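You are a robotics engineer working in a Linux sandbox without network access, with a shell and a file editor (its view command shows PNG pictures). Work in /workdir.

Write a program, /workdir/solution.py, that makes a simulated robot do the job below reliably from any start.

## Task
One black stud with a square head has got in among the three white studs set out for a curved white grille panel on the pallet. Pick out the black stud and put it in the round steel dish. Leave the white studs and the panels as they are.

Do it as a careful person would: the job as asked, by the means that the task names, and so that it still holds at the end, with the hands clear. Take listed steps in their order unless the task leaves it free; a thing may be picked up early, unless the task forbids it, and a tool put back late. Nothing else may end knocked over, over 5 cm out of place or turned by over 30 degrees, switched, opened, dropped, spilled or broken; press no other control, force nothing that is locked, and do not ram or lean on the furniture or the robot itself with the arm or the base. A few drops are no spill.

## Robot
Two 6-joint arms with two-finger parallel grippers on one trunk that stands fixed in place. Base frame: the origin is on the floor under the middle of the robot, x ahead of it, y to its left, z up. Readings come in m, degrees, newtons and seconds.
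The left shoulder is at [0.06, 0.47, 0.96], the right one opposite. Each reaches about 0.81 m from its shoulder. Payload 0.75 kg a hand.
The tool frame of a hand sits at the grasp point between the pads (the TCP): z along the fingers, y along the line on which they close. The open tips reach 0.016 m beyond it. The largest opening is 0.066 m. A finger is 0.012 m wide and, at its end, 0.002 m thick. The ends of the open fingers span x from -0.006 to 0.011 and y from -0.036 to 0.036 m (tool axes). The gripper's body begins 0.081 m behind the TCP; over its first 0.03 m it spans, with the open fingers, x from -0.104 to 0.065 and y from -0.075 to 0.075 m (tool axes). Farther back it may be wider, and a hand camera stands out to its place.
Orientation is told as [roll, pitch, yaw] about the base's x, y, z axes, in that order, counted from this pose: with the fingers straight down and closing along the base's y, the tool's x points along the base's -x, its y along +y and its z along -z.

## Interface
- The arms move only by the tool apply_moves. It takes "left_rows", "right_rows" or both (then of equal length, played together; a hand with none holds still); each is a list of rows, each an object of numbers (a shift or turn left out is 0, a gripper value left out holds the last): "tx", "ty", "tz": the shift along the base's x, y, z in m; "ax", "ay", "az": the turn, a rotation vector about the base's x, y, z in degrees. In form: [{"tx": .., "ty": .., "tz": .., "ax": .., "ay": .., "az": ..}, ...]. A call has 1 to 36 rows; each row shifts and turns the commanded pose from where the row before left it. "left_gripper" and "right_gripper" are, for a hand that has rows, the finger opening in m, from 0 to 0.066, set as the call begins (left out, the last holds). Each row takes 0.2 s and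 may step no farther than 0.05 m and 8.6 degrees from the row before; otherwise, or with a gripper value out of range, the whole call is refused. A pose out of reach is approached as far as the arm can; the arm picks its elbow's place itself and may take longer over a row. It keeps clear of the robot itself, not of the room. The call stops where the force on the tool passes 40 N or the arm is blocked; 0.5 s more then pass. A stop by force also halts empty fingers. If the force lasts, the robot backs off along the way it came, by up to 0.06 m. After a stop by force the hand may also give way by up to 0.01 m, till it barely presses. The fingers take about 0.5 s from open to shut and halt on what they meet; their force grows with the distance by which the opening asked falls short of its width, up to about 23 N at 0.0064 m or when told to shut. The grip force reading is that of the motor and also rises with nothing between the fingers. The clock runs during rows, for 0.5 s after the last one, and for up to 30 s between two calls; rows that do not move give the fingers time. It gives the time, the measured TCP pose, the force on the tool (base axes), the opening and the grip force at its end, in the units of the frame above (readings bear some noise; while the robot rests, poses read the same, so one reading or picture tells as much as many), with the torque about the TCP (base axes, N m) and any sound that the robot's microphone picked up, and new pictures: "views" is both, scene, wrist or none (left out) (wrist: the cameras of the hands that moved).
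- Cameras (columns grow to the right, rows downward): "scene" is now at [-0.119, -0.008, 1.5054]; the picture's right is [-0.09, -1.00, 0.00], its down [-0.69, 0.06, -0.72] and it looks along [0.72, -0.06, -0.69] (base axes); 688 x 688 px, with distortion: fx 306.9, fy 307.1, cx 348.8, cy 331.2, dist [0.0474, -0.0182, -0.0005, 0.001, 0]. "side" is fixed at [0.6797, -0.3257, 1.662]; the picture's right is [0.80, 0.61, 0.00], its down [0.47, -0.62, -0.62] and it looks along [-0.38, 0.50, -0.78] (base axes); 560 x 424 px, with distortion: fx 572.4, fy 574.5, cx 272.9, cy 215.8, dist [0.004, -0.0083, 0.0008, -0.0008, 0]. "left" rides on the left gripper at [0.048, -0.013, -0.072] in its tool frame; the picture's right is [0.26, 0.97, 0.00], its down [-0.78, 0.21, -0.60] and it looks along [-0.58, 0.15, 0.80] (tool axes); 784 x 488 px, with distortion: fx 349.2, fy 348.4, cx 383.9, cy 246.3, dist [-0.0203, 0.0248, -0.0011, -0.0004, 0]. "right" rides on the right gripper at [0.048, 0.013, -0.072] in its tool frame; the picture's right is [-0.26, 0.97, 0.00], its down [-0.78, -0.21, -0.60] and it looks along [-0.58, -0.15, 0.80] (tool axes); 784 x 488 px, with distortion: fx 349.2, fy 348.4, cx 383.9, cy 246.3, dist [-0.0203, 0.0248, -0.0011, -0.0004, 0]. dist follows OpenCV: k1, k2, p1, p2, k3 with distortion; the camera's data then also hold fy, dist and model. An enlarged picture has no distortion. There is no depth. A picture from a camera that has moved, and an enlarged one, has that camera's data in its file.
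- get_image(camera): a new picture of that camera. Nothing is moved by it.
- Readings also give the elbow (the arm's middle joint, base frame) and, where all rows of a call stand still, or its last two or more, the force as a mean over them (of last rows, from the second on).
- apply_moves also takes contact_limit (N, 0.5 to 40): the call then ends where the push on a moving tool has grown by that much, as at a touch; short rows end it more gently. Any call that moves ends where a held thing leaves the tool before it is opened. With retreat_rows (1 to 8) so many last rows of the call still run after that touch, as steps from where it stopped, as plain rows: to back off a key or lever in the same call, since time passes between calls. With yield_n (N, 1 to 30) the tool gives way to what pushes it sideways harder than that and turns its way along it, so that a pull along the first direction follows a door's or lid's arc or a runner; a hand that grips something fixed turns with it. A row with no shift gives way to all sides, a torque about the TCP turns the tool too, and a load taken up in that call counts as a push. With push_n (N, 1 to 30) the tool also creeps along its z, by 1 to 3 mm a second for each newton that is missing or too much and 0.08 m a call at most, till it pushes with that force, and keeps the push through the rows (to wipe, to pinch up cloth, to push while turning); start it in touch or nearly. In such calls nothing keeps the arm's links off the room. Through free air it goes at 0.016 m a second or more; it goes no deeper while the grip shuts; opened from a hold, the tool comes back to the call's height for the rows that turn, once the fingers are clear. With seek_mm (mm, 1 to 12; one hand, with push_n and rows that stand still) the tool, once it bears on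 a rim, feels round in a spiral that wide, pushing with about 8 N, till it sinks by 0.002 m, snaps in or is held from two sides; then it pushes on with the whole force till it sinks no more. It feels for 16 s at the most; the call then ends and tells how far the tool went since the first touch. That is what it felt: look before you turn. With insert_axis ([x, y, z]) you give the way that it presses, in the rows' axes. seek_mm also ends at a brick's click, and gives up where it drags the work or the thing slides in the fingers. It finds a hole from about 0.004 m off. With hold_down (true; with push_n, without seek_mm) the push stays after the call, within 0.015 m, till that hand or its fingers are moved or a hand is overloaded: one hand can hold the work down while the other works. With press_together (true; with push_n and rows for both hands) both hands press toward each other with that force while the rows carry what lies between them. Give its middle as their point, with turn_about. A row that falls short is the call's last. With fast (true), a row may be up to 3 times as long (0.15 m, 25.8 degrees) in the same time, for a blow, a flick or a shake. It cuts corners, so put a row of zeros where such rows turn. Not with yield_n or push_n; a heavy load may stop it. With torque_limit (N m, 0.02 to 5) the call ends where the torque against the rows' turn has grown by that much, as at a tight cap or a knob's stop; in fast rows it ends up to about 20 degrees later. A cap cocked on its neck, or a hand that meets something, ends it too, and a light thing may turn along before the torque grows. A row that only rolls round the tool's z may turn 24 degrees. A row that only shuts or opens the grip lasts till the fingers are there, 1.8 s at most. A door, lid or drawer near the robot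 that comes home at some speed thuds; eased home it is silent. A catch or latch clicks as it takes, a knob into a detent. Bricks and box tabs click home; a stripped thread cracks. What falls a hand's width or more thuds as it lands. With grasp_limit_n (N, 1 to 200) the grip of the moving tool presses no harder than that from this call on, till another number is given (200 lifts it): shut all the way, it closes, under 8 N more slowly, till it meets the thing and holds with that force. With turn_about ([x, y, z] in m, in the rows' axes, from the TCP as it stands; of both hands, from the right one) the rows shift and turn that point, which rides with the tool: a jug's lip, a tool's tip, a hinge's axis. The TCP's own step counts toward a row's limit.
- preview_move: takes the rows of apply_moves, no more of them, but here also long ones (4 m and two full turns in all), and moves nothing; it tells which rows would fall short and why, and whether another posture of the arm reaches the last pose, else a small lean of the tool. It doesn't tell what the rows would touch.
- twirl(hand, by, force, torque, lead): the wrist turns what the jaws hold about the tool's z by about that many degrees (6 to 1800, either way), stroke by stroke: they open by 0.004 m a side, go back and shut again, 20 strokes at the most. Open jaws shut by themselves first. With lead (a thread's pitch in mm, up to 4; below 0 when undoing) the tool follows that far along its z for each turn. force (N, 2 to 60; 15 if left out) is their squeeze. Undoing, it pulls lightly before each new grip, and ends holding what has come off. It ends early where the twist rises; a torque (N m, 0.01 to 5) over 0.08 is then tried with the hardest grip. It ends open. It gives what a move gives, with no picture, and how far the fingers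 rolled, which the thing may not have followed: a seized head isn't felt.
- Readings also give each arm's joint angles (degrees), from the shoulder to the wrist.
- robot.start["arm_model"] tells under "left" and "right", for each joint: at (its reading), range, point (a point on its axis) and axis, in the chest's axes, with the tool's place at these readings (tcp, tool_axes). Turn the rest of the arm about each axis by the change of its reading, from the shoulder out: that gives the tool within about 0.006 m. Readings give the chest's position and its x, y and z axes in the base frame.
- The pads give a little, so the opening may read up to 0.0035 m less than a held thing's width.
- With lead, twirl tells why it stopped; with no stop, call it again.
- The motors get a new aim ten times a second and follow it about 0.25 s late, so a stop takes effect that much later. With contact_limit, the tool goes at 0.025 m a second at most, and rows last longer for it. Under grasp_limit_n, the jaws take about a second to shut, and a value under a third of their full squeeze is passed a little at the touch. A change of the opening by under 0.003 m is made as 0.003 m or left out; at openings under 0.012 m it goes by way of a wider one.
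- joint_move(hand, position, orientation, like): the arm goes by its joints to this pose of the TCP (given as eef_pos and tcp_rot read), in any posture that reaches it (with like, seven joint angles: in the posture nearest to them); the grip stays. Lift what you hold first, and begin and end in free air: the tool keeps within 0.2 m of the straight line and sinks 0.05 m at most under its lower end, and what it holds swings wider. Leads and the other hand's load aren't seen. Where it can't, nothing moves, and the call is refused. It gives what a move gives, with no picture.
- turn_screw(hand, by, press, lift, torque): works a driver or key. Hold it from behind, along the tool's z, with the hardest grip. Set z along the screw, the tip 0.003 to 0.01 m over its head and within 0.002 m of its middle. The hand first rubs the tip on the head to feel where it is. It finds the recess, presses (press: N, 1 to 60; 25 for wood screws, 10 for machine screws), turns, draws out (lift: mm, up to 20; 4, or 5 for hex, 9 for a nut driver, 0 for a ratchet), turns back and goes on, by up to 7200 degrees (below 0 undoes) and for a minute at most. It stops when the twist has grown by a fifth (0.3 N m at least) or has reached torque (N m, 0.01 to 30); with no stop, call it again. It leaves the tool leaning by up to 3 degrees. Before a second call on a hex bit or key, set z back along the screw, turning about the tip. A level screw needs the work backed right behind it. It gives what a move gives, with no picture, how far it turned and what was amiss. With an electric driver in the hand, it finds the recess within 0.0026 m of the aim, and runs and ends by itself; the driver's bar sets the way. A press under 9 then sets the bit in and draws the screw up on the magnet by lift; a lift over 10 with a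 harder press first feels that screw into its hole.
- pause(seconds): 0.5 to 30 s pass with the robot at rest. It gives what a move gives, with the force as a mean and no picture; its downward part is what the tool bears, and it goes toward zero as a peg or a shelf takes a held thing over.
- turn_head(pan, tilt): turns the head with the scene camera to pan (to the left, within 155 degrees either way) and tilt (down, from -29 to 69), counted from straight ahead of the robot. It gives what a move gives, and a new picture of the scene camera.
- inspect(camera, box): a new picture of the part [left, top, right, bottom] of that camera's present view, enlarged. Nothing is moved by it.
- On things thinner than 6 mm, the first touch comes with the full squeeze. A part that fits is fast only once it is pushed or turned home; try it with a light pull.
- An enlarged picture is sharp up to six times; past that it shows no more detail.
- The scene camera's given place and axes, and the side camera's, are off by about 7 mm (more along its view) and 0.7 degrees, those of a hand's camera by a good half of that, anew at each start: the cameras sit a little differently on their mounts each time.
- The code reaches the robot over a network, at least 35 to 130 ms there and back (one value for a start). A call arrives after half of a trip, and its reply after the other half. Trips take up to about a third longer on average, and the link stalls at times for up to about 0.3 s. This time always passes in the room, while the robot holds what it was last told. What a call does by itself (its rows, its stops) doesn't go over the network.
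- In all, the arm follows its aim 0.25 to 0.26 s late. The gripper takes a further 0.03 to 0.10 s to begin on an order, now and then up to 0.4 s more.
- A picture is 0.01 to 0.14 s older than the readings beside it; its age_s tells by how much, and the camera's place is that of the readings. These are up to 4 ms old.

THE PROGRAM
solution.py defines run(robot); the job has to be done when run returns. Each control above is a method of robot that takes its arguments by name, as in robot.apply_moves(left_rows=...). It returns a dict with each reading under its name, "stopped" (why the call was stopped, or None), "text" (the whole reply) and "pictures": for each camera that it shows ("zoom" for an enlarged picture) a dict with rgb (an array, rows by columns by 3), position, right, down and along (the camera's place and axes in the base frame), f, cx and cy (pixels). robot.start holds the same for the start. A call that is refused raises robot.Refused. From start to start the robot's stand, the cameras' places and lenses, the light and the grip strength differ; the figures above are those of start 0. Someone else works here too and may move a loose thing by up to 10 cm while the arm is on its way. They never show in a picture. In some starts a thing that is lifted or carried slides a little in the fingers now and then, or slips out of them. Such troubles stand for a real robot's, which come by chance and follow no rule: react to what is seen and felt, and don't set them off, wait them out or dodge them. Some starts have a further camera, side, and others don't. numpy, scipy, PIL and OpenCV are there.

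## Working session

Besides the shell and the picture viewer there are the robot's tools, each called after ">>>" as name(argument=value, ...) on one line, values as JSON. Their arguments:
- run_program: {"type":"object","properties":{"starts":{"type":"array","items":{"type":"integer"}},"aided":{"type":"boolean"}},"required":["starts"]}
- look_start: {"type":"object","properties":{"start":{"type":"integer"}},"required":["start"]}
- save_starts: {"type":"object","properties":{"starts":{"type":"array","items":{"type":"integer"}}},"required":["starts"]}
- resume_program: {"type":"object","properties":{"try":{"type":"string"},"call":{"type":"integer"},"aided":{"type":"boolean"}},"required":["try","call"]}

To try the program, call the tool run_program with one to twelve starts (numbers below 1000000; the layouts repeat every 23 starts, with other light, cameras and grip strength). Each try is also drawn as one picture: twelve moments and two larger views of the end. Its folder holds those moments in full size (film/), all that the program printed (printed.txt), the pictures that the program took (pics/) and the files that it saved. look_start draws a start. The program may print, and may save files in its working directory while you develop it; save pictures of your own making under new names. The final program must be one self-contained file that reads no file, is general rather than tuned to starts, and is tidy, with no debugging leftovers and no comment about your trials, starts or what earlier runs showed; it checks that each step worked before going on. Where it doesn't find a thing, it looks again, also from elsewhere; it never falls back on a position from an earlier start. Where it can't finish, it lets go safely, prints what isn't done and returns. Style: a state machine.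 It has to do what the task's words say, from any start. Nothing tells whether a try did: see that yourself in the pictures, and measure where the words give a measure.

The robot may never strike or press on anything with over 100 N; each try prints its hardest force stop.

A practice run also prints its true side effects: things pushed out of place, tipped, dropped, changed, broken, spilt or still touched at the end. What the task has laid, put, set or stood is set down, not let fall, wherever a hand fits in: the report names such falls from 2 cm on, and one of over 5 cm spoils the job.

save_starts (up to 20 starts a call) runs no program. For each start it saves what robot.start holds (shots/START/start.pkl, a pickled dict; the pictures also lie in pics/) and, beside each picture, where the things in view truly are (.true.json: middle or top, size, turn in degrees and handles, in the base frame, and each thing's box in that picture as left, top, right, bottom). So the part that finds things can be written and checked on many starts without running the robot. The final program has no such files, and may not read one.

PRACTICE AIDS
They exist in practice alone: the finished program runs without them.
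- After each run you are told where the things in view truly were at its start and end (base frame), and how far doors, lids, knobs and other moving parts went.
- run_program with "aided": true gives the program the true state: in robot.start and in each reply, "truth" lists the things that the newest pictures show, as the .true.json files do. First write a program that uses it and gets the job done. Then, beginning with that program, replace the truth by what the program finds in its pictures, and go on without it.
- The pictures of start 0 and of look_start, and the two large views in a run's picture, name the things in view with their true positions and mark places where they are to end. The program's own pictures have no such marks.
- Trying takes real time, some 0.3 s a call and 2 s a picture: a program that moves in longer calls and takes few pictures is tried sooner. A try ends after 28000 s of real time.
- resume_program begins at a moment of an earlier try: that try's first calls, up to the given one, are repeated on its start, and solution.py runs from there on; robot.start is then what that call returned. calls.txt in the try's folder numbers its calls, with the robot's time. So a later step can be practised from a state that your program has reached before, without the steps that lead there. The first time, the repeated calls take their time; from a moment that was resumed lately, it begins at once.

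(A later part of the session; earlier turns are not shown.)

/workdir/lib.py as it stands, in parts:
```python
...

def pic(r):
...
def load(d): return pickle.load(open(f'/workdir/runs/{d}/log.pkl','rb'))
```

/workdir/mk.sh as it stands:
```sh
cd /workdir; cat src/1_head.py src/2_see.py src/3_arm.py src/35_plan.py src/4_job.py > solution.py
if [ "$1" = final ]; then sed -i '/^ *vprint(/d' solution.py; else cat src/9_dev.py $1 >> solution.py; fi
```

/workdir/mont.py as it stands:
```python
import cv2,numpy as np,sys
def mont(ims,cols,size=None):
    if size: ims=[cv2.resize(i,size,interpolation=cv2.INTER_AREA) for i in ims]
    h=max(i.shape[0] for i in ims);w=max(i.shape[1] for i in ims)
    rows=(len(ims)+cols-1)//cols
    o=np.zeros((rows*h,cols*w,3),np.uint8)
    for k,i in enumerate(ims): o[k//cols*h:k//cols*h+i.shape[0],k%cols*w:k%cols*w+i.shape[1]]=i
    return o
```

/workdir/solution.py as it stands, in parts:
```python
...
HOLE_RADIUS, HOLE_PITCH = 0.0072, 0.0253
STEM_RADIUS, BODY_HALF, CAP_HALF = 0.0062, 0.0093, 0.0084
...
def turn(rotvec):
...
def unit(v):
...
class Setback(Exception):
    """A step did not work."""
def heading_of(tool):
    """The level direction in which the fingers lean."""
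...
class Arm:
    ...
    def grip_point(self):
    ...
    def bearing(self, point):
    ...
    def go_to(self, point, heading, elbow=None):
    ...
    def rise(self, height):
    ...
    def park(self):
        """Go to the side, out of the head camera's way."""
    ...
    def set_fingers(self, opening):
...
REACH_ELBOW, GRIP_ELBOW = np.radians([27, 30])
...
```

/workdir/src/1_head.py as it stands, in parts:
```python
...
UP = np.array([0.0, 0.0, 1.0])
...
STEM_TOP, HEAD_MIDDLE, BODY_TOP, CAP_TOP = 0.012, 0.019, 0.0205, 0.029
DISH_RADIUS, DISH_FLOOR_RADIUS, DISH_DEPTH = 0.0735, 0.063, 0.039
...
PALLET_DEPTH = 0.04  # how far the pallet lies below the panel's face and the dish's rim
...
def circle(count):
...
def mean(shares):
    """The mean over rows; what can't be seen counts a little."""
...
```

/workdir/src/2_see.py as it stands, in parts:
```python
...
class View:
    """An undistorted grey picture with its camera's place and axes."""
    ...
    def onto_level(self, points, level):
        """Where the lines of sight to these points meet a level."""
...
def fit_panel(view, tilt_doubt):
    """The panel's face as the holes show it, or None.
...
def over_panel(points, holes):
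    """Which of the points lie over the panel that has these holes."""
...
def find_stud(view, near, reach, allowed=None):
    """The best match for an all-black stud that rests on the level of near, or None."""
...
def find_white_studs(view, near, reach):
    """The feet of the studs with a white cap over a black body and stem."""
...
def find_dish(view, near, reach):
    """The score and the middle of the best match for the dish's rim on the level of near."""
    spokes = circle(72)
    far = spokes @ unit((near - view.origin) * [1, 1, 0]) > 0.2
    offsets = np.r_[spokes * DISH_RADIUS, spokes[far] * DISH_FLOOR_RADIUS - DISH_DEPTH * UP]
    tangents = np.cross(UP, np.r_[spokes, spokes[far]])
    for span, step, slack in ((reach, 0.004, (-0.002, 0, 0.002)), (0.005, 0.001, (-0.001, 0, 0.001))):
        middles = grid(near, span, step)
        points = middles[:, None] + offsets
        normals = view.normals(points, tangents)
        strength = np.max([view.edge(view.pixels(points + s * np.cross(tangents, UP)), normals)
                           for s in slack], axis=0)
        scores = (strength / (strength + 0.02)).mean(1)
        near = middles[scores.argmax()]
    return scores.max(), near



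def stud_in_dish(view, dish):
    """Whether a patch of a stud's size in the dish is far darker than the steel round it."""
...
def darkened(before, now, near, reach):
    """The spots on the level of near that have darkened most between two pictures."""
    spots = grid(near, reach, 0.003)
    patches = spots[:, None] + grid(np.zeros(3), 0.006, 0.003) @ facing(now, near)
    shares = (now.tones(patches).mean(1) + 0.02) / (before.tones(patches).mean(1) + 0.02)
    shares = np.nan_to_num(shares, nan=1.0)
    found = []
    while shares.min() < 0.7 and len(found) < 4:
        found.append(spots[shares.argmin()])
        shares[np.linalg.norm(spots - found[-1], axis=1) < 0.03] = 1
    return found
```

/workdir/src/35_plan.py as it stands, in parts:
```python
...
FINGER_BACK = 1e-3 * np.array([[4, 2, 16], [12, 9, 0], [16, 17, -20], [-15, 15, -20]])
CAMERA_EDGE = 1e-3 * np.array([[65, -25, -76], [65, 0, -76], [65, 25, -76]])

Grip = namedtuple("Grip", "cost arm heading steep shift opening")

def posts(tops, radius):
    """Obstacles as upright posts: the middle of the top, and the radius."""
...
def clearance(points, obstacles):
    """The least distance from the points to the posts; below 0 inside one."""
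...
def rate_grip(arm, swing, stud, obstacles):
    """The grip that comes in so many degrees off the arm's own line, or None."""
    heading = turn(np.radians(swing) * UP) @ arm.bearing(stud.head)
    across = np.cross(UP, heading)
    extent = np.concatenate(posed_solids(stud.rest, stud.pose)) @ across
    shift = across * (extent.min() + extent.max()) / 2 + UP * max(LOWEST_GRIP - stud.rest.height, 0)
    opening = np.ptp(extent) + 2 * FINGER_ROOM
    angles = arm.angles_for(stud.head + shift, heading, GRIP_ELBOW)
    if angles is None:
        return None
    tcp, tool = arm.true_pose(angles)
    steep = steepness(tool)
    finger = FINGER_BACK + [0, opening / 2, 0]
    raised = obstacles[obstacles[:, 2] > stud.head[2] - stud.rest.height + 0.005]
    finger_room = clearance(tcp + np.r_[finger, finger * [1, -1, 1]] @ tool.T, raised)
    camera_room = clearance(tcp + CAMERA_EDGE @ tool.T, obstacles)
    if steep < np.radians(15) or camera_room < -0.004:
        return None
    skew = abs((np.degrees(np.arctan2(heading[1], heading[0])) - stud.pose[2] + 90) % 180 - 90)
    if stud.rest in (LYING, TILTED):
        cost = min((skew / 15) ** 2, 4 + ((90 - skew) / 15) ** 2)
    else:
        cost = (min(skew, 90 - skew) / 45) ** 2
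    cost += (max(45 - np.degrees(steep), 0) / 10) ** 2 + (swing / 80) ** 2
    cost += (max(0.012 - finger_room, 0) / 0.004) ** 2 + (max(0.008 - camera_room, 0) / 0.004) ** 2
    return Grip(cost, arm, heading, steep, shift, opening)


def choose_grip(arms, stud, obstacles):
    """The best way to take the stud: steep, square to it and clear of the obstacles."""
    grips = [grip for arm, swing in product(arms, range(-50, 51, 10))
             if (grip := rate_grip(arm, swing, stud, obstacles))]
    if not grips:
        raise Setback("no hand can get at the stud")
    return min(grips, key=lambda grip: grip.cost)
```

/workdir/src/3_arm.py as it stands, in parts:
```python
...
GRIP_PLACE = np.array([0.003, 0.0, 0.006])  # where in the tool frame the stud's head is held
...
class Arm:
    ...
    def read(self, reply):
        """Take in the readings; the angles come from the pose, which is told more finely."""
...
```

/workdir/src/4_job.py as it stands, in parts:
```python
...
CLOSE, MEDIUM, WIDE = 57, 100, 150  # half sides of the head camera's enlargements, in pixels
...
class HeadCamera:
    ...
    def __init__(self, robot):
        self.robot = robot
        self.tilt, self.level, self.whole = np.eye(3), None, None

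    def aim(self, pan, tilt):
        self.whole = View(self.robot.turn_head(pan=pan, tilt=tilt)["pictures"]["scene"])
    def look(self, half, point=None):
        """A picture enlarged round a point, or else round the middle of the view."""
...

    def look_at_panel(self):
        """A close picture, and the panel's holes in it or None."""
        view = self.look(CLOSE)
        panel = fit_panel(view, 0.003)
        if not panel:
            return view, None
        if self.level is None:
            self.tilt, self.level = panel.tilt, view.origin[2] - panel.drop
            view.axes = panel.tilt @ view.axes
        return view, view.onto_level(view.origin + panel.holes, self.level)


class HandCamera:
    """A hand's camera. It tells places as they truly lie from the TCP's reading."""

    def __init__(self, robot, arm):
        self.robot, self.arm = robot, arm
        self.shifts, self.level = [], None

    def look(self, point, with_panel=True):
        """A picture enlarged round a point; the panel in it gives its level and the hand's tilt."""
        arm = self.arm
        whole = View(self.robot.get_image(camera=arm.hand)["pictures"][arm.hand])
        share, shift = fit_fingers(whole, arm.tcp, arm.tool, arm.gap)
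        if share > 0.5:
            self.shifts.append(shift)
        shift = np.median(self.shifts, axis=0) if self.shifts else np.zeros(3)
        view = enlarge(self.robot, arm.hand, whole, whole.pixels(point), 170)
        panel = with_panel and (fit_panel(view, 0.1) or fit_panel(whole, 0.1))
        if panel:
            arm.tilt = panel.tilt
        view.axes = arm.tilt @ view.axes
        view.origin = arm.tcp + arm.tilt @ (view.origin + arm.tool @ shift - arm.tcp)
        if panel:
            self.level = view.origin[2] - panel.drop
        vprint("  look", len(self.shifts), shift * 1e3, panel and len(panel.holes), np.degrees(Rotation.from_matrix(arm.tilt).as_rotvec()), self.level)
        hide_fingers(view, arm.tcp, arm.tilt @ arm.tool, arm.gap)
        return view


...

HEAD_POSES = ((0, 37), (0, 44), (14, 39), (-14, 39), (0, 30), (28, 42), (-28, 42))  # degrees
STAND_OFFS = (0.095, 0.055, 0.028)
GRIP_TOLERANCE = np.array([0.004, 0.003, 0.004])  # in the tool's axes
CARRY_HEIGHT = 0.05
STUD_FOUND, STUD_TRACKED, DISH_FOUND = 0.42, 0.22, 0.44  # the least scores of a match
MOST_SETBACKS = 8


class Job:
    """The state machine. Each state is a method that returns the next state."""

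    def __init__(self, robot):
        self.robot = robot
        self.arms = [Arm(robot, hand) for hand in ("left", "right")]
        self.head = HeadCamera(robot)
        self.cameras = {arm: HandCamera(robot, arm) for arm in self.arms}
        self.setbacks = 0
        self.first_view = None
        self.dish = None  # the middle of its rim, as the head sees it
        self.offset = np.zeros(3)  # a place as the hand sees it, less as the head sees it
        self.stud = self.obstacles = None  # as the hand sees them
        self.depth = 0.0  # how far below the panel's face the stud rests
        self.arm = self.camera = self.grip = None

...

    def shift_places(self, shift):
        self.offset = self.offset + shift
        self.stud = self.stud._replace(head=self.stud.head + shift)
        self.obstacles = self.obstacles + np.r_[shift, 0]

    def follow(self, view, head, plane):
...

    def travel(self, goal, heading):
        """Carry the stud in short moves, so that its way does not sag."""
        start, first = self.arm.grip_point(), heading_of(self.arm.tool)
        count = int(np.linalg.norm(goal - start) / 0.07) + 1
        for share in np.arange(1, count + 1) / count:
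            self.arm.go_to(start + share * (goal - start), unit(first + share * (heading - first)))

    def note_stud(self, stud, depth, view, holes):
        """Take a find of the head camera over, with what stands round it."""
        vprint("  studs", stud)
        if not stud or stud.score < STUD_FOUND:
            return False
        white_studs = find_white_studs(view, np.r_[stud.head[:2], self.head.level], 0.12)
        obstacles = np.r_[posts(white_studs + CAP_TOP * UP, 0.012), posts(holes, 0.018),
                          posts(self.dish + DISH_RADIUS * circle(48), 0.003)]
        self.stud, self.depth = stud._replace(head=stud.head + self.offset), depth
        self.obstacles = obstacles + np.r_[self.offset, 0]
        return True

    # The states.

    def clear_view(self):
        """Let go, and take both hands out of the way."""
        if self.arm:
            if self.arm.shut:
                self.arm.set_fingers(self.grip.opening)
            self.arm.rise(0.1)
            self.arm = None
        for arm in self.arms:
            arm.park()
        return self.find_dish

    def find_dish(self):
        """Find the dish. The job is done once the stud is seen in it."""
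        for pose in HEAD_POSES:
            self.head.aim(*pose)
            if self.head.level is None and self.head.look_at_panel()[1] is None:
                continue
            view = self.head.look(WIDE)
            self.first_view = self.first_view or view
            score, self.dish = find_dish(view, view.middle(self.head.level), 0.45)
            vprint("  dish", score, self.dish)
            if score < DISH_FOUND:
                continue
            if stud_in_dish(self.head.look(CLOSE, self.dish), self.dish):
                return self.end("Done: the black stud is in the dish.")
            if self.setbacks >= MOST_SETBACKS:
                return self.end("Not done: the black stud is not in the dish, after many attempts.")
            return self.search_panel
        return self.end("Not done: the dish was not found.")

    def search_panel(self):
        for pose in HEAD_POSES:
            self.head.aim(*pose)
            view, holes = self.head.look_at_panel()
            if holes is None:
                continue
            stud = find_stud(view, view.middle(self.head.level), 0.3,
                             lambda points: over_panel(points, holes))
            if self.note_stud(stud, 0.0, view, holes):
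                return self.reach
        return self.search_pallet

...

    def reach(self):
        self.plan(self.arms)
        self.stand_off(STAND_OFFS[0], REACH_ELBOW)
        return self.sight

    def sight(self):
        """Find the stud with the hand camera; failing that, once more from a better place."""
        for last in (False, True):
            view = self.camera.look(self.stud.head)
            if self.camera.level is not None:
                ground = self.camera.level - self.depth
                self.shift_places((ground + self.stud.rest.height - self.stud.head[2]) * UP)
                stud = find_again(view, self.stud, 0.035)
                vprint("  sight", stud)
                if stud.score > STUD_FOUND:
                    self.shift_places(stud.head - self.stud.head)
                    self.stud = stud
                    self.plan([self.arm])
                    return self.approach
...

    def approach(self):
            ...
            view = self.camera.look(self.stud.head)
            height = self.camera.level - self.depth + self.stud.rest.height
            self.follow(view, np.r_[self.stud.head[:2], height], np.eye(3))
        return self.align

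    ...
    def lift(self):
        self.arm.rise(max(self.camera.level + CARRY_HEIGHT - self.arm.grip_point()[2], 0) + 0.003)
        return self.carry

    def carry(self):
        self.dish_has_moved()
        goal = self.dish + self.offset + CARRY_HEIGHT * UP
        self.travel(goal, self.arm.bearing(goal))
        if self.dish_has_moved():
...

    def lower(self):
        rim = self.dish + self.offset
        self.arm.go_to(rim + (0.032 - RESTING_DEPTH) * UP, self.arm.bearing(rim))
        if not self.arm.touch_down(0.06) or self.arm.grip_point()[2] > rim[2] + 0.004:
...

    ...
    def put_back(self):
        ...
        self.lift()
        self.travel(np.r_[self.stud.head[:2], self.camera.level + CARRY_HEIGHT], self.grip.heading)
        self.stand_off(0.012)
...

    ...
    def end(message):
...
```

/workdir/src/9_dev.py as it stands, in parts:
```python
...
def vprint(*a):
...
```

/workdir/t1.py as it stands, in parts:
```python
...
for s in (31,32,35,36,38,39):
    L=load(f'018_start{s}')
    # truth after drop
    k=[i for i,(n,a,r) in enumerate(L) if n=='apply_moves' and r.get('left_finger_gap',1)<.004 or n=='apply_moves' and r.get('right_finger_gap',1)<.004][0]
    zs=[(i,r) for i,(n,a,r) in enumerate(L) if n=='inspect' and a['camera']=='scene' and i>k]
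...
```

View /workdir/m1.png

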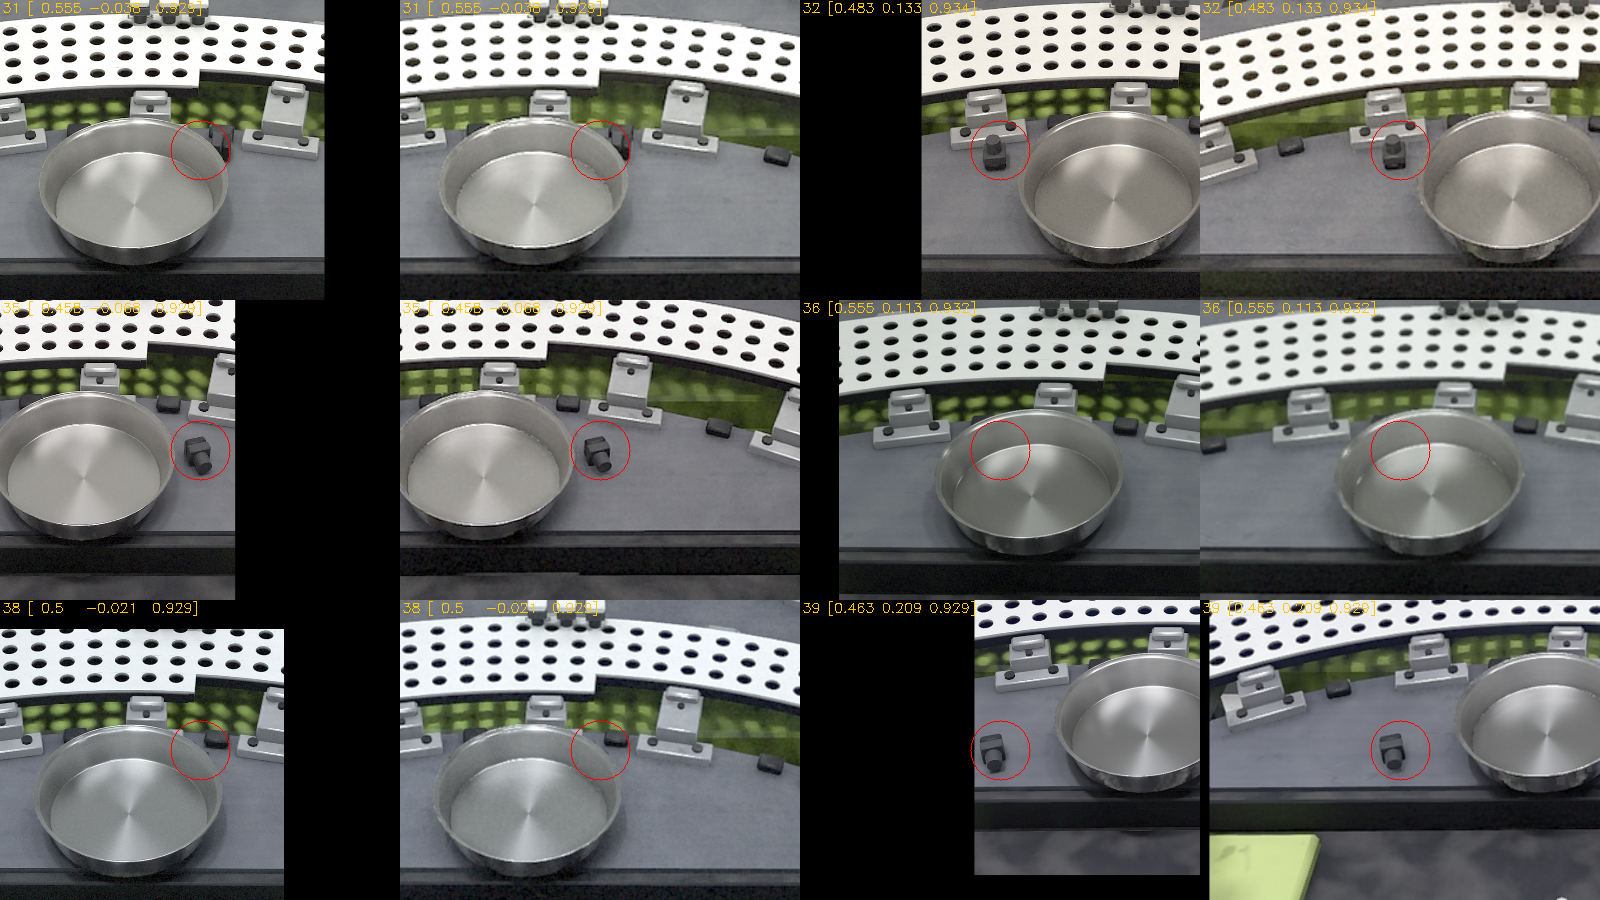

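```bash
cd /workdir && for s in 35 39 32; do echo == $s; sed -n '/HARNESS/,$p' runs/018_start$s/verbose.txt | grep -E 'studs <0.[4-9]|sight <|plan|SETB|look|follow|STATE search_pal|gap 0.0[12]' | cut -c1-130 | head -22; done
```

```text
== 35
    25 joint r t 29.3 [0.5387, 0.016, 1.0229] [46.7, 48.8, 0.0, 28.6, -4.8, 64.1, 0.6] F 8 gap 0.015 
SETBACK carry: the fingers hold nothing
STATE search_pallet
  studs <0.72 [ 0.4531 -0.0649  0.9292] lying [ 0.  90.  17.5]>
  plan left 4.5625 -72.8716 61.2487 0.0431
  look 1 [ 0.3018 -0.0422  2.0575] 22 [-0.2398  1.3045  0.    ] 0.9608
  sight <0.29 [ 0.4836 -0.0814  0.9301] lying [  0.   90.  -20.5]>
  look 2 [ 0.1109 -0.072   1.9849] 14 [-0.5143  1.023   0.    ] 0.9632
  sight <0.13 [ 0.4827 -0.082   0.9325] lying [  0.   90.  -14.5]>
SETBACK sight: the hand camera does not see the stud
STATE search_pallet
  studs <0.72 [ 0.4532 -0.0648  0.9292] lying [ 0.  90.  17.5]>
  plan left 4.615 -72.8615 61.4505 0.0431
  look 3 [ 0.3018 -0.0422  1.9122] 21 [-0.2589  1.2856  0.    ] 0.9607
  sight <0.28 [ 0.4841 -0.0809  0.93  ] lying [  0.   90.  -17.5]>
  look 4 [ 0.3068 -0.0275  1.9849] 9 [-0.3254  1.1622  0.    ] 0.9613
  sight <-0.05 [ 0.4825 -0.0846  0.9306] lying [  0.   90.  -17.5]>
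SETBACK sight: the hand camera does not see the stud
STATE search_pallet
  studs <0.70 [ 0.4532 -0.0648  0.9292] lying [ 0.  90.  16.5]>
  plan left 5.0085 -72.8559 61.83 0.0431
  look 5 [ 0.3117 -0.0422  1.9428] 21 [-0.2985  1.3841  0.    ] 0.9605
== 39
    26 joint l t 30.1 [0.6489, 0.091, 1.0126] [33.2, 50.6, 0.0, 28.9, -1.8, 57.7, 0.3] F 34 gap 0.0245 
SETBACK carry: the fingers hold nothing
  studs <0.43 [ 1.0037 -0.0595  0.968 ] tilted [ 22.5  72.  128.5]>
SETBACK reach: no hand can get at the stud
  studs <0.40 [ 1.0035 -0.0594  0.968 ] tilted [ 22.5  78.  124. ]>
  studs <0.49 [0.4867 0.49   0.9645] in a hole [0.  0.  0.5]>
  plan left 0.0 0.3221 92.0 0.0327
  look 5 [ 6.9675  1.4509 -9.368 ] 8 [3.9463 5.0149 0.    ] 0.9376
  sight <0.32 [0.5024 0.4482 0.9446] in a hole [ 0.   0.  32.5]>
  look 6 [ 6.9171  1.4877 -9.3068] None [3.9463 5.0149 0.    ] 0.9376
  sight <0.19 [0.5079 0.4669 0.9446] in a hole [ 0.   0.  36.5]>
SETBACK sight: the hand camera does not see the stud
  studs <0.42 [0.4894 0.49   0.9668] lying [ 0.  90.   6.5]>
STATE search_pallet
  studs <0.73 [0.4682 0.2174 0.9268] lying [ 0.  90.  17.5]>
  plan left 0.4009 15.9815 92.0 0.0328
  look 7 [ 6.8666  1.5244 -9.2457] 18 [0.7301 2.7731 0.    ] 0.9565
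  sight <0.39 [0.4664 0.2047 0.9258] lying [ 0.  90.  11.5]>
  look 8 [ 6.9171  1.5899 -9.211 ] 18 [0.5502 2.005  0.    ] 0.959
  sight <0.44 [0.4667 0.2044 0.9283] lying [ 0.  90.  14.5]>
  plan left 0.4149 16.8371 92.0 0.0329
  look 9 [ 6.8666  1.6553 -9.1764] 18 [1.0439 2.3597 0.    ] 0.9583
== 32
    30 joint l t 35.8 [0.4607, 0.1538, 0.9672] [35.6, 34.0, 0.0, 57.9, 6.7, 90.1, -3.1] F 31 gap 0.0179 
SETBACK carry: the fingers hold nothing
  studs <0.45 [ 0.9472 -0.1089  0.9735] tilted [ 64.5 115.  310. ]>
SETBACK reach: no hand can get at the stud
STATE search_pallet
  studs <0.65 [0.4775 0.1368 0.933 ] upside down [  0. 180.   5.]>
  plan right 0.7843 64.8044 39.3568 0.0387
  look 1 [-6.9376  1.88   -1.0262] 20 [ 2.0361 -0.4063  0.    ] 0.9554
  sight <0.18 [0.4869 0.1365 0.9254] upside down [  0. 180.  -1.]>
  look 2 [-6.1917  1.8228 -0.675 ] 9 [ 1.9903 -0.3246  0.    ] 0.9537
  sight <-0.25 [0.4977 0.1578 0.9237] upside down [  0. 180. -33.]>
SETBACK sight: the hand camera does not see the stud
  studs <0.47 [ 0.9518 -0.1048  0.9735] tilted [ 37.   52.  123.5]>
SETBACK reach: no hand can get at the stud
  studs <0.47 [ 0.9477 -0.1092  0.9735] tilted [ 61.  117.  305.5]>
SETBACK reach: no hand can get at the stud
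  studs <0.48 [ 0.9507 -0.105   0.9735] tilted [ 34.   55.  126.5]>
SETBACK reach: no hand can get at the stud
  studs <0.46 [ 0.9509 -0.1049  0.9735] tilted [ 31.   52.  126.5]>
SETBACK reach: no hand can get at the stud
  studs <0.45 [ 0.9503 -0.1042  0.9735] tilted [ 53.5  55.  118.5]>
SETBACK reach: no hand can get at the stud
```

```bash
cd /workdir && cat > t2.py <<'EOF'
from lib import *
ims=[]
for s,ks in ((35,(0,1)),(32,(0,1)),(39,(2,3,4,5))):
    L=load(f'018_start{s}')
    k=[i for i,(n,a,r) in enumerate(L) if n=='apply_moves' and r.get('left_finger_gap',1)<.004 or n=='apply_moves' and r.get('right_finger_gap',1)<.004][0]
    zs=[(i,r) for i,(n,a,r) in enumerate(L) if n=='inspect' and a['camera']!='scene' and i>k]
    for j in ks:
        i,r=zs[j]
        p=pic(r);v=View(p)
        im=np.ascontiguousarray(p['rgb'][...,::-1]);im=cv2.resize(im,(390,390),interpolation=cv2.INTER_AREA)
        cv2.putText(im,f'{s} {i} white {v.white:.0f} med {np.median(v.grey):.0f}',(2,12),0,.45,(0,200,255));ims.append(im)
cv2.imwrite('m1.png',mont(ims,4))
EOF
python t2.py
```

```text
(no output)
```

View /workdir/m1.png

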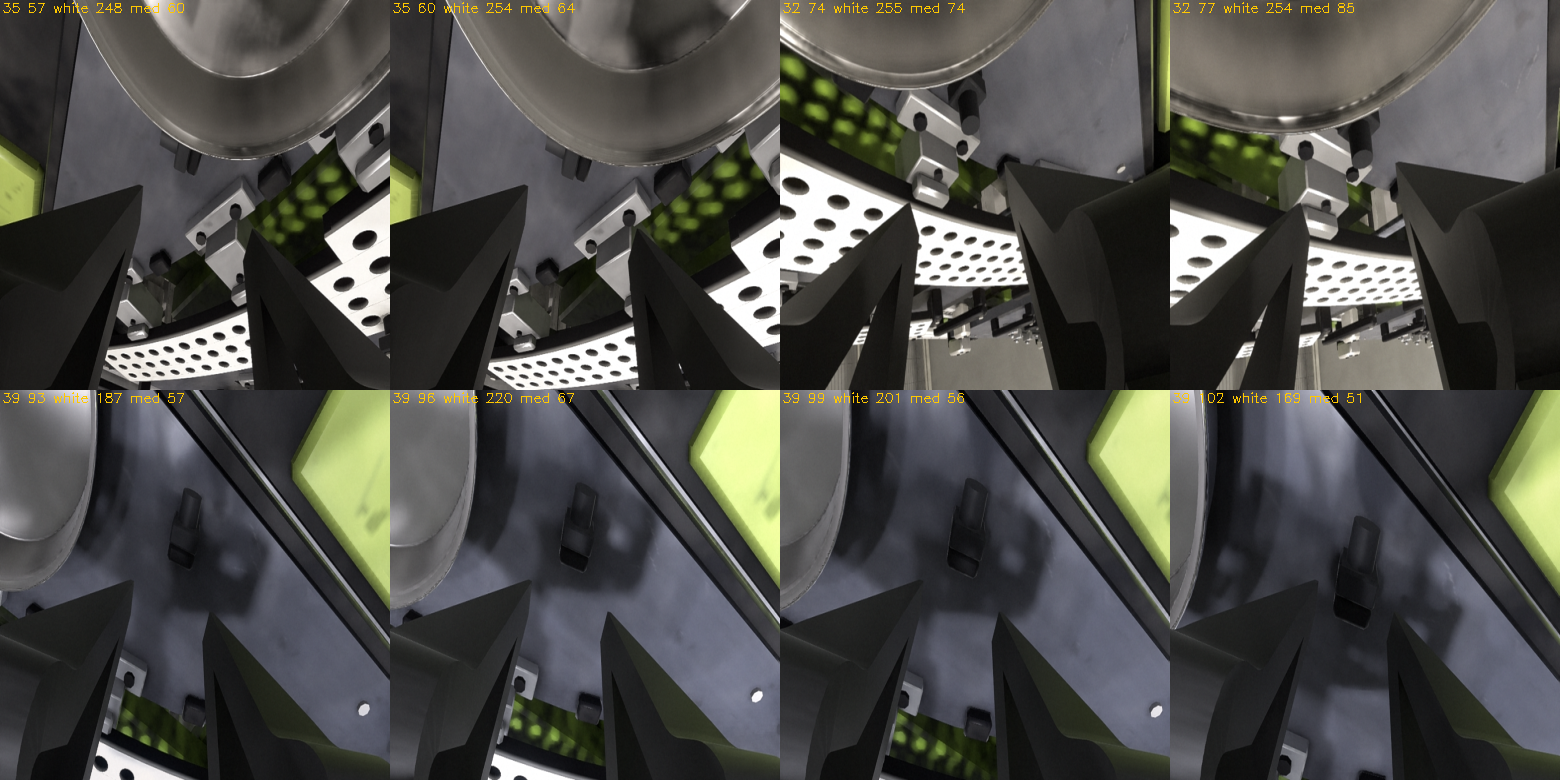

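```bash
cd /workdir && sed -n '/STATE take/,/STATE search/p' runs/015_start16/verbose.txt | cut -c1-170 | head -14; cat > t3.py <<'EOF'
from lib import *
# force reading against the direction in which shoulder and elbow are pulled
rows=[]
for d in sorted(glob.glob('runs/017_*')+glob.glob('runs/018_*')):
    L=load(d[5:]);prev={}
    for n,a,r in L:
        if n=='joint_move':
            h=a['hand'];q=np.array(r[h+'_joint angles']);c=np.array(a['like'])
            if q[3]<32 and q[1]>45 and not r['stopped']:
                rows.append((c[1]-q[1],c[3]-q[3],np.linalg.norm(r[h+'_contact_force']),q[3]))
            if r['stopped']:
                print(d,'prev cmd',np.round(prev[h][0],1),'q',prev[h][1],'F',prev[h][2],'\n   cmd',np.round(c,1),'q',q)
            prev[h]=(c,q,round(np.linalg.norm(r[h+'_contact_force'])))
rows=np.array(rows)
for s0,s1 in ((-5,-2.5),(-2.5,-1.7),(-1.7,-1),(-1,3)):
    print((s0,s1),[f'{np.mean(rows[m,2]):.0f}({m.sum()})' if (m:=(rows[:,0]>=s0)&(rows[:,0]<s1)&(rows[:,1]>=e0)&(rows[:,1]<e1)).any() else '-' for e0,e1 in ((-5,-1.2),(-1.2,-.8),(-.8,-.4),(-.4,0),(0,.4),(.4,.8),(.8,5))])
EOF
python t3.py
```

```text
STATE take
    21 apply l t 25.8 [0.6575, 0.0438, 0.9914] [38.1, 55.5, 0.0, 28.2, -13.8, 45.6, 17.5] F 7 gap 0.0177 
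      truth [('grille', [0.657, 0.05, 0.975], 1, -114.0), ('steel ', [0.48, 0.08, 0.941], 0, -90.0)]
STATE lift
    22 joint l t 27.0 [0.6562, 0.0455, 1.0246] [38.2, 52.8, 0.0, 28.4, -14.0, 45.5, 17.6] F 7 gap 0.0189 stopped (left hand): the force on the tool passed its limit at 40
      truth [('grille', [0.657, 0.051, 1.006], 5, -114.0), ('steel ', [0.48, 0.08, 0.941], 0, -90.0)]
SETBACK lift: stopped (left hand): the force on the tool passed its limit at 40 N (the readings are from after the stop); the commanded pose is now the measured one
STATE lift
    23 joint l t 27.9 [0.6555, 0.0455, 1.0264] [38.2, 52.4, 0.0, 28.9, -14.2, 45.1, 17.8] F 38 gap 0.0 
      truth [('grille', [0.626, 0.063, 0.973], 122, -155.0), ('steel ', [0.48, 0.08, 0.941], 0, -90.0)]
SETBACK lift: the stud slipped out
STATE clear_view
    24 apply l t 29.4 [0.6556, 0.0455, 1.0277] [38.2, 52.1, 0.0, 29.4, -14.2, 44.7, 18.0] F 39 gap 0.0369 
    25 joint l t 30.4 [0.6412, 0.0558, 1.1395] [38.3, 43.9, 0.0, 28.3, -14.2, 45.0, 18.0] F 8 gap 0.0369 
runs/017_start21 prev cmd [38.3 51.5  0.  27.1 -0.3 34.6 -0.5] q [38.4 55.1  0.  26.8  0.1 35.4 -0.9] F 9 
   cmd [40.7 47.4  0.  25.9 -0.5 57.6 -0.5] q [38.4 54.5  0.  27.8 -0.1 34.7 -0.6]
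runs/017_start30 prev cmd [ 39.3  52.7   0.   29.  -23.5  47.2  34.5] q [ 39.4  55.9   0.   29.6 -23.5  47.2  34.5] F 28 
   cmd [ 39.2  49.8   0.   28.4 -23.7  47.1  34.6] q [ 39.3  54.5   0.   29.7 -23.5  47.3  34.5]
runs/018_start30 prev cmd [ 39.3  49.8   0.   29.  -23.7  46.5  34.5] q [ 39.3  53.4   0.   29.1 -23.7  47.2  34.6] F 7 
   cmd [33.9 48.7  0.  28.7  3.9 47.9 -0.4] q [36.  52.1  0.  28.7 -6.2 47.9 11.6]
(-5, -2.5) ['25(3)', '18(12)', '17(24)', '17(23)', '15(9)', '8(3)', '12(2)']
(-2.5, -1.7) ['6(1)', '15(2)', '23(1)', '10(1)', '-', '-', '-']
(-1.7, -1) ['-', '-', '-', '-', '33(3)', '18(5)', '11(1)']
(-1, 3) ['15(16)', '16(20)', '17(34)', '18(49)', '18(49)', '14(14)', '12(3)']
```

```bash
cd /workdir && cp -r src src_v3 && python - <<'EOF'
import re
p=open('src/35_plan.py').read()
p=p.replace('''CAMERA_EDGE = 1e-3 * np.array([[65, -25, -76], [65, 0, -76], [65, 25, -76]])
''','''CAMERA_EDGE = 1e-3 * np.array([[65, -25, -76], [65, 0, -76], [65, 25, -76]])
SIGHT_LINE = np.linspace(GRIP_PLACE, [0.048, 0.0, -0.072], 20)
''')
p=p.replace('''    camera_room = clearance(tcp + CAMERA_EDGE @ tool.T, obstacles)
''','''    sight_room = clearance(tcp + SIGHT_LINE @ tool.T, raised)
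    camera_room = clearance(tcp + CAMERA_EDGE @ tool.T, obstacles)
''')
p=p.replace('''    cost += (max(0.012 - finger_room, 0) / 0.004) ** 2 + (max(0.008 - camera_room, 0) / 0.004) ** 2
''','''    for room, wanted in ((finger_room, 0.012), (sight_room, 0.012), (camera_room, 0.008)):
        cost += (max(wanted - room, 0) / 0.004) ** 2
''')
p=p.replace('range(-50, 51, 10)','range(-90, 91, 10)')
open('src/35_plan.py','w').write(p)

j=open('src/4_job.py').read()
j=j.replace('''HEAD_POSES = ((0, 37), (0, 44), (14, 39), (-14, 39), (0, 30), (28, 42), (-28, 42))  # degrees
''','''HEAD_POSES = ((0, 37), (14, 39), (-14, 39), (0, 44))  # pan and tilt, in degrees
''')
j=j.replace('CARRY_HEIGHT = 0.05\n','CARRY_HEIGHT = 0.045\n')
j=j.replace('''MOST_SETBACKS = 8
''','''MOST_SETBACKS = 8

# What the stud rests on: its depth below the panel's face, and the least score of the hand
# camera's match on it.
Ground = namedtuple("Ground", "depth least_score")
PANEL, PALLET = Ground(0.0, STUD_FOUND), Ground(PALLET_DEPTH, 0.3)
''')
j=j.replace('''        self.first_view = None
''','''        self.first_view = self.panel_view = self.holes = None
''')
j=j.replace('''        self.stud = self.obstacles = None  # as the hand sees them
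        self.depth = 0.0  # how far below the panel's face the stud rests
''','''        self.stud = self.obstacles = None  # as the hand sees them
        self.ground = PANEL
''')
a=j.index('    def note_stud');b=j.index('    # The states.')
j=j[:a]+'''    def carry_point(self, point):
        """The place over this one at which the held stud clears all on its way to the dish."""
        way = np.linspace(self.stud.head, self.dish + self.offset, 30)
        gaps = np.linalg.norm(way[:, None, :2] - self.obstacles[:, :2], axis=2).min(0)
        top = self.obstacles[gaps < self.obstacles[:, 3] + 0.015, 2].max(initial=self.camera.level)
        return np.r_[point[:2], top + CARRY_HEIGHT]

    def on_panel(self, points):
        """Which of the points, as the head sees them, lie over the panel and near the dish."""
        return over_panel(points, self.holes) & (np.linalg.norm(points - self.dish, axis=1) < 0.4)

    def note_stud(self, stud, ground):
        """Take a find over, with what stands round it; tells whether it is good enough."""
        vprint("  studs", stud)
        if not stud or stud.score < STUD_FOUND:
            return False
        spot = np.r_[stud.head[:2], self.head.level]
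        white_studs = find_white_studs(self.panel_view, spot, 0.12)
        obstacles = np.r_[posts(white_studs + CAP_TOP * UP, 0.012), posts(self.holes, 0.018),
                          posts(self.dish + DISH_RADIUS * circle(48), 0.003)]
        self.stud = stud._replace(head=spot + (stud.rest.height - ground.depth) * UP)
        self.obstacles, self.ground, self.offset = obstacles, ground, np.zeros(3)
        return True

'''+j[b:]
a=j.index('    def search_panel');b=j.index('    def reach')
j=j[:a]+'''    def search_panel(self):
        for pose in HEAD_POSES[1:] + HEAD_POSES[:1]:
            pass

'''+j[b:]
open('src/4_job.py','w').write(j)
EOF
```

```text
(no output)
```

```bash
cd /workdir && python - <<'EOF'
j=open('src/4_job.py').read()
j=j.replace('''        self.tilt, self.level, self.whole = np.eye(3), None, None
''','''        self.tilt, self.level, self.whole = np.eye(3), None, None
        self.holes = np.empty((0, 3))  # the panel's holes that have been seen
''')
a=j.index('    def look_at_panel');b=j.index('class HandCamera')
j=j[:a]+'''    def look_at_panel(self):
        """A close picture, or None if it does not show the panel."""
        view = self.look(CLOSE)
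        panel = fit_panel(view, 0.003)
        if not panel:
            return None
        if self.level is None:
            self.tilt, self.level = panel.tilt, view.origin[2] - panel.drop
            view.axes = panel.tilt @ view.axes
        holes = view.onto_level(view.origin + panel.holes, self.level)
        gaps = np.linalg.norm(holes[:, None] - self.holes, axis=2).min(1, initial=1.0)
        self.holes = np.r_[self.holes, holes[gaps > HOLE_PITCH / 2]]
        return view


'''+j[b:]
j=j.replace("        self.first_view = self.panel_view = self.holes = None\n","        self.first_view = None\n")
a=j.index('    def on_panel');b=j.index('    # The states.')
j=j[:a]+'''    def spot_on_panel(self, view, near):
        """Look for the stud in a picture of the panel; tells whether it is there."""
        def allowed(points):
            close = np.linalg.norm(points - self.dish, axis=1) < 0.4
            return close & over_panel(points, self.head.holes)

        return self.note_stud(find_stud(view, near, 0.25, allowed), PANEL, view)

    def note_stud(self, stud, ground, view):
        """Take a match over, with what stands round it, if it is good enough."""
        vprint("  studs", stud)
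        if not stud or stud.score < STUD_FOUND:
            return False
        white_studs = find_white_studs(view, np.r_[stud.head[:2], self.head.level], 0.12)
        obstacles = np.r_[posts(white_studs + CAP_TOP * UP, 0.012), posts(self.head.holes, 0.018),
                          posts(self.dish + DISH_RADIUS * circle(48), 0.003)]
        self.stud, self.ground = stud._replace(head=stud.head + self.offset), ground
        self.obstacles = obstacles + np.r_[self.offset, 0]
        return True

'''+j[b:]
j=j.replace("        return self.find_dish\n\n    def find_dish(self):","        return self.survey\n\n    def survey(self):")
j=j.replace("self.head.level is None and self.head.look_at_panel()[1] is None","self.head.level is None and not self.head.look_at_panel()")
a=j.index('    def search_panel');b=j.index('    def reach')
j=j[:a]+'''    def search_panel(self):
        for pose in HEAD_POSES:
            self.head.aim(*pose)
            view = self.head.look_at_panel()
            if view and self.spot_on_panel(view, view.middle(self.head.level)):
                return self.reach
        return self.search_pallet

    def search_pallet(self):
        """Look for a fallen stud where the pallet has darkened since the first picture."""
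        self.head.aim(*HEAD_POSES[0])
        middle = self.dish + (BODY_HALF - PALLET_DEPTH) * UP
        for spot in darkened(self.first_view, self.head.look(WIDE), middle, 0.3):
            view = self.head.look(CLOSE, spot)
            if self.note_stud(find_stud(view, spot - BODY_HALF * UP, 0.02), PALLET, view):
                return self.reach
        return self.search_by_hand

    def search_by_hand(self):
        """Look over the panel from close by, with each hand's camera in turn."""
        middle = np.median(self.head.holes, axis=0)
        for arm, camera in self.cameras.items():
            arm.go_to(self.dish + self.offset + 0.14 * UP,
                      unit(arm.bearing(self.dish) / 3 + unit(middle - self.dish)), REACH_ELBOW)
            view = camera.look(middle + self.offset)
            arm.park()
            if camera.level is not None:
                self.offset[2] = camera.level - self.head.level
                view.origin = view.origin - self.offset
                if self.spot_on_panel(view, middle):
                    return self.reach
        return self.end("Not done: the black stud was not found, and is not in the dish.")

'''+j[b:]
j=j.replace("ground = self.camera.level - self.depth\n                self.shift_places((ground + self.stud.rest.height - self.stud.head[2]) * UP)","self.shift_places((self.head_height() - self.stud.head[2]) * UP)")
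j=j.replace("if stud.score > STUD_FOUND:\n                    self.shift_places","if stud.score > self.ground.least_score:\n                    self.shift_places")
j=j.replace('''            height = self.camera.level - self.depth + self.stud.rest.height
            self.follow(view, np.r_[self.stud.head[:2], height], np.eye(3))''','''            self.follow(view, np.r_[self.stud.head[:2], self.head_height()], np.eye(3))''')
j=j.replace('''    def shift_places(''','''    def head_height(self):
        """The height of the resting stud's head, as the hand sees it."""
        return self.camera.level - self.ground.depth + self.stud.rest.height

    def shift_places(''')
j=j.replace('''        self.arm.rise(max(self.camera.level + CARRY_HEIGHT - self.arm.grip_point()[2], 0) + 0.003)
''','''        self.arm.rise(max(self.carry_height() - self.arm.grip_point()[2], 0) + 0.003)
''')
a=j.index('    def carry_point');b=j.index('    def spot_on_panel')
j=j[:a]+'''    def carry_height(self):
        """The height at which the held stud clears all that stands on its way to the dish."""
        way = np.linspace(self.stud.head, self.dish + self.offset, 30)
        gaps = np.linalg.norm(way[:, None, :2] - self.obstacles[:, :2], axis=2).min(0)
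        tops = self.obstacles[gaps < self.obstacles[:, 3] + 0.015, 2]
        return tops.max(initial=self.camera.level) + CARRY_HEIGHT

'''+j[b:]
j=j.replace('''        goal = self.dish + self.offset + CARRY_HEIGHT * UP
        self.travel(goal, self.arm.bearing(goal))''','''        rim = self.dish + self.offset
        self.travel(rim, self.arm.bearing(rim))''')
j=j.replace('''    def travel(self, goal, heading):
        """Carry the stud in short moves, so that its way does not sag."""
        start, first = self.arm.grip_point(), heading_of(self.arm.tool)
''','''    def travel(self, place, heading):
        """Carry the stud over a place, in short moves so that its way does not sag."""
        start, first = self.arm.grip_point(), heading_of(self.arm.tool)
        goal = np.r_[place[:2], self.carry_height()]
''')
j=j.replace("self.travel(np.r_[self.stud.head[:2], self.camera.level + CARRY_HEIGHT], self.grip.heading)","self.travel(self.stud.head, self.grip.heading)")
open('src/4_job.py','w').write(j)
s=open('src/2_see.py').read()
s=s.replace("len(found) < 4","len(found) < 8").replace("    return scores.max(), near\n\n\n\n","    return scores.max(), near\n\n\n")
open('src/2_see.py','w').write(s)
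EOF
cat > src/h_drop.py <<'EOF'

# ---- dev harness: let go of the stud somewhere, once
_carry = Job.carry
def _rng(robot):
    return np.random.default_rng(int(abs(robot.start['pictures']['scene']['position'][0]) * 1e7 + abs(robot.start['pictures']['scene']['f']) * 1e3))
def _go(self, spot):
    start = self.arm.grip_point()
    n = int(np.linalg.norm(spot - start) / 0.07) + 1
    for k in range(1, n + 1):
        p = start + k / n * (spot - start)
        self.arm.go_to(p, self.arm.bearing(p))
def carry(self):
    if getattr(self, '_dropped', False):
        return _carry(self)
    rng = _rng(self.robot)
    start = np.r_[self.stud.head[:2], self.carry_height()]
    goal = np.r_[(self.dish + self.offset)[:2], start[2]]
    kind = KINDS[rng.integers(len(KINDS))]
    if kind == 'way':
        spot = start + rng.uniform(0, 0.25) * (goal - start)
    elif kind == 'panel':
        spot = start + [rng.uniform(-0.02, 0.0), rng.uniform(-0.09, 0.09), -0.015]
    elif kind == 'pallet':
        spot = goal + [rng.uniform(-0.02, 0.02), rng.choice([-1, 1]) * rng.uniform(0.11, 0.14), -0.05]
        _go(self, np.r_[spot[:2], start[2]])
    vprint('HARNESS', kind, spot)
    _go(self, spot)
    print('harness', kind)
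    self._dropped = True
    self.arm.set_fingers(0.04)
    self.arm.rise(0.03)
    self.arm.set_fingers(0.0)
Job.carry = carry
KINDS = ['way', 'way', 'panel', 'pallet']
EOF
cat > src/h_hand.py <<'EOF'

# ---- dev harness: the head misses the stud once; later the carry is refused until the stud is put back
_sp = Job.search_panel
def search_panel(self):
    if getattr(self, '_blind', False):
        return _sp(self)
    self._blind = True
    for pose in HEAD_POSES:
        self.head.aim(*pose); self.head.look_at_panel()
    return self.search_pallet
Job.search_panel = search_panel
_carry = Job.carry
def carry(self):
    _carry(self)
    self.setbacks = MOST_SETBACKS - 1
    raise Setback('harness')
Job.carry = carry
EOF
sh mk.sh src/h_hand.py; python -m pyflakes solution.py 2>/dev/null | head; python -c "import ast;ast.parse(open('solution.py').read())"
```

```text
(no output)
```

>>> run_program(starts=[40,41,42,43], aided=true)

```text
start 40: the program ran to its end; ended at 70 s after 61 calls; force stops 0; side effects: none; picture: runs/019_start40/film.png
truly, at the start (base frame, m): grille stud middle [0.663, -0.003, 0.974], turned -90.0 degrees; steel parts dish middle [0.48, 0.03, 0.941], turned -90.0 degrees; left-hand grille panel middle [0.608, 0.029, 0.953], turned -90.0 degrees
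truly, at the end (base frame, m): grille stud middle [0.659, -0.009, 0.974], turned -90.0 degrees; steel parts dish middle [0.48, 0.03, 0.941], turned -90.0 degrees
Setback in carry: harness
Not done: the black stud is not in the dish, after many attempts.

start 41: the program ran to its end; ended at 78 s after 66 calls; force stops 2, the hardest at 40 N; side effects: none; picture: runs/019_start41/film.png
truly, at the start (base frame, m): grille stud middle [0.663, -0.003, 0.974], turned -90.0 degrees; steel parts dish middle [0.48, 0.03, 0.941], turned -90.0 degrees; left-hand grille panel middle [0.608, 0.029, 0.953], turned -90.0 degrees
truly, at the end (base frame, m): grille stud middle [0.661, -0.007, 0.974], turned -74.0 degrees; steel parts dish middle [0.48, 0.03, 0.941], turned -90.0 degrees
Setback in search_by_hand: stopped (left hand): the force on the tool passed its limit at 40 N (the readings are from after the stop); the commanded pose is now the measured one
Setback in clear_view: stopped (left hand): the force on the tool passed its limit at 40 N (the readings are from after the stop); the commanded pose is now the measured one
Setback in carry: harness
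Not done: the black stud is not in the dish, after many attempts.

start 42: the program ran to its end; ended at 68 s after 60 calls; force stops 0; side effects: none; picture: runs/019_start42/film.png
truly, at the start (base frame, m): grille stud middle [0.663, -0.003, 0.974], turned -90.0 degrees; steel parts dish middle [0.48, 0.03, 0.941], turned -90.0 degrees; left-hand grille panel middle [0.608, 0.029, 0.953], turned -90.0 degrees
truly, at the end (base frame, m): grille stud middle [0.656, -0.007, 0.974], turned -88.0 degrees; steel parts dish middle [0.48, 0.03, 0.941], turned -90.0 degrees
Setback in carry: harness
Not done: the black stud is not in the dish, after many attempts.

start 43: the program ran to its end; ended at 67 s after 60 calls; force stops 0; side effects: none; picture: runs/019_start43/film.png
truly, at the start (base frame, m): grille stud middle [0.663, -0.003, 0.974], turned -90.0 degrees; steel parts dish middle [0.48, 0.03, 0.941], turned -90.0 degrees; left-hand grille panel middle [0.608, 0.029, 0.953], turned -90.0 degrees
truly, at the end (base frame, m): grille stud middle [0.658, -0.01, 0.974], turned -90.0 degrees; steel parts dish middle [0.48, 0.03, 0.941], turned -90.0 degrees
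Setback in carry: harness
Not done: the black stud is not in the dish, after many attempts.
```

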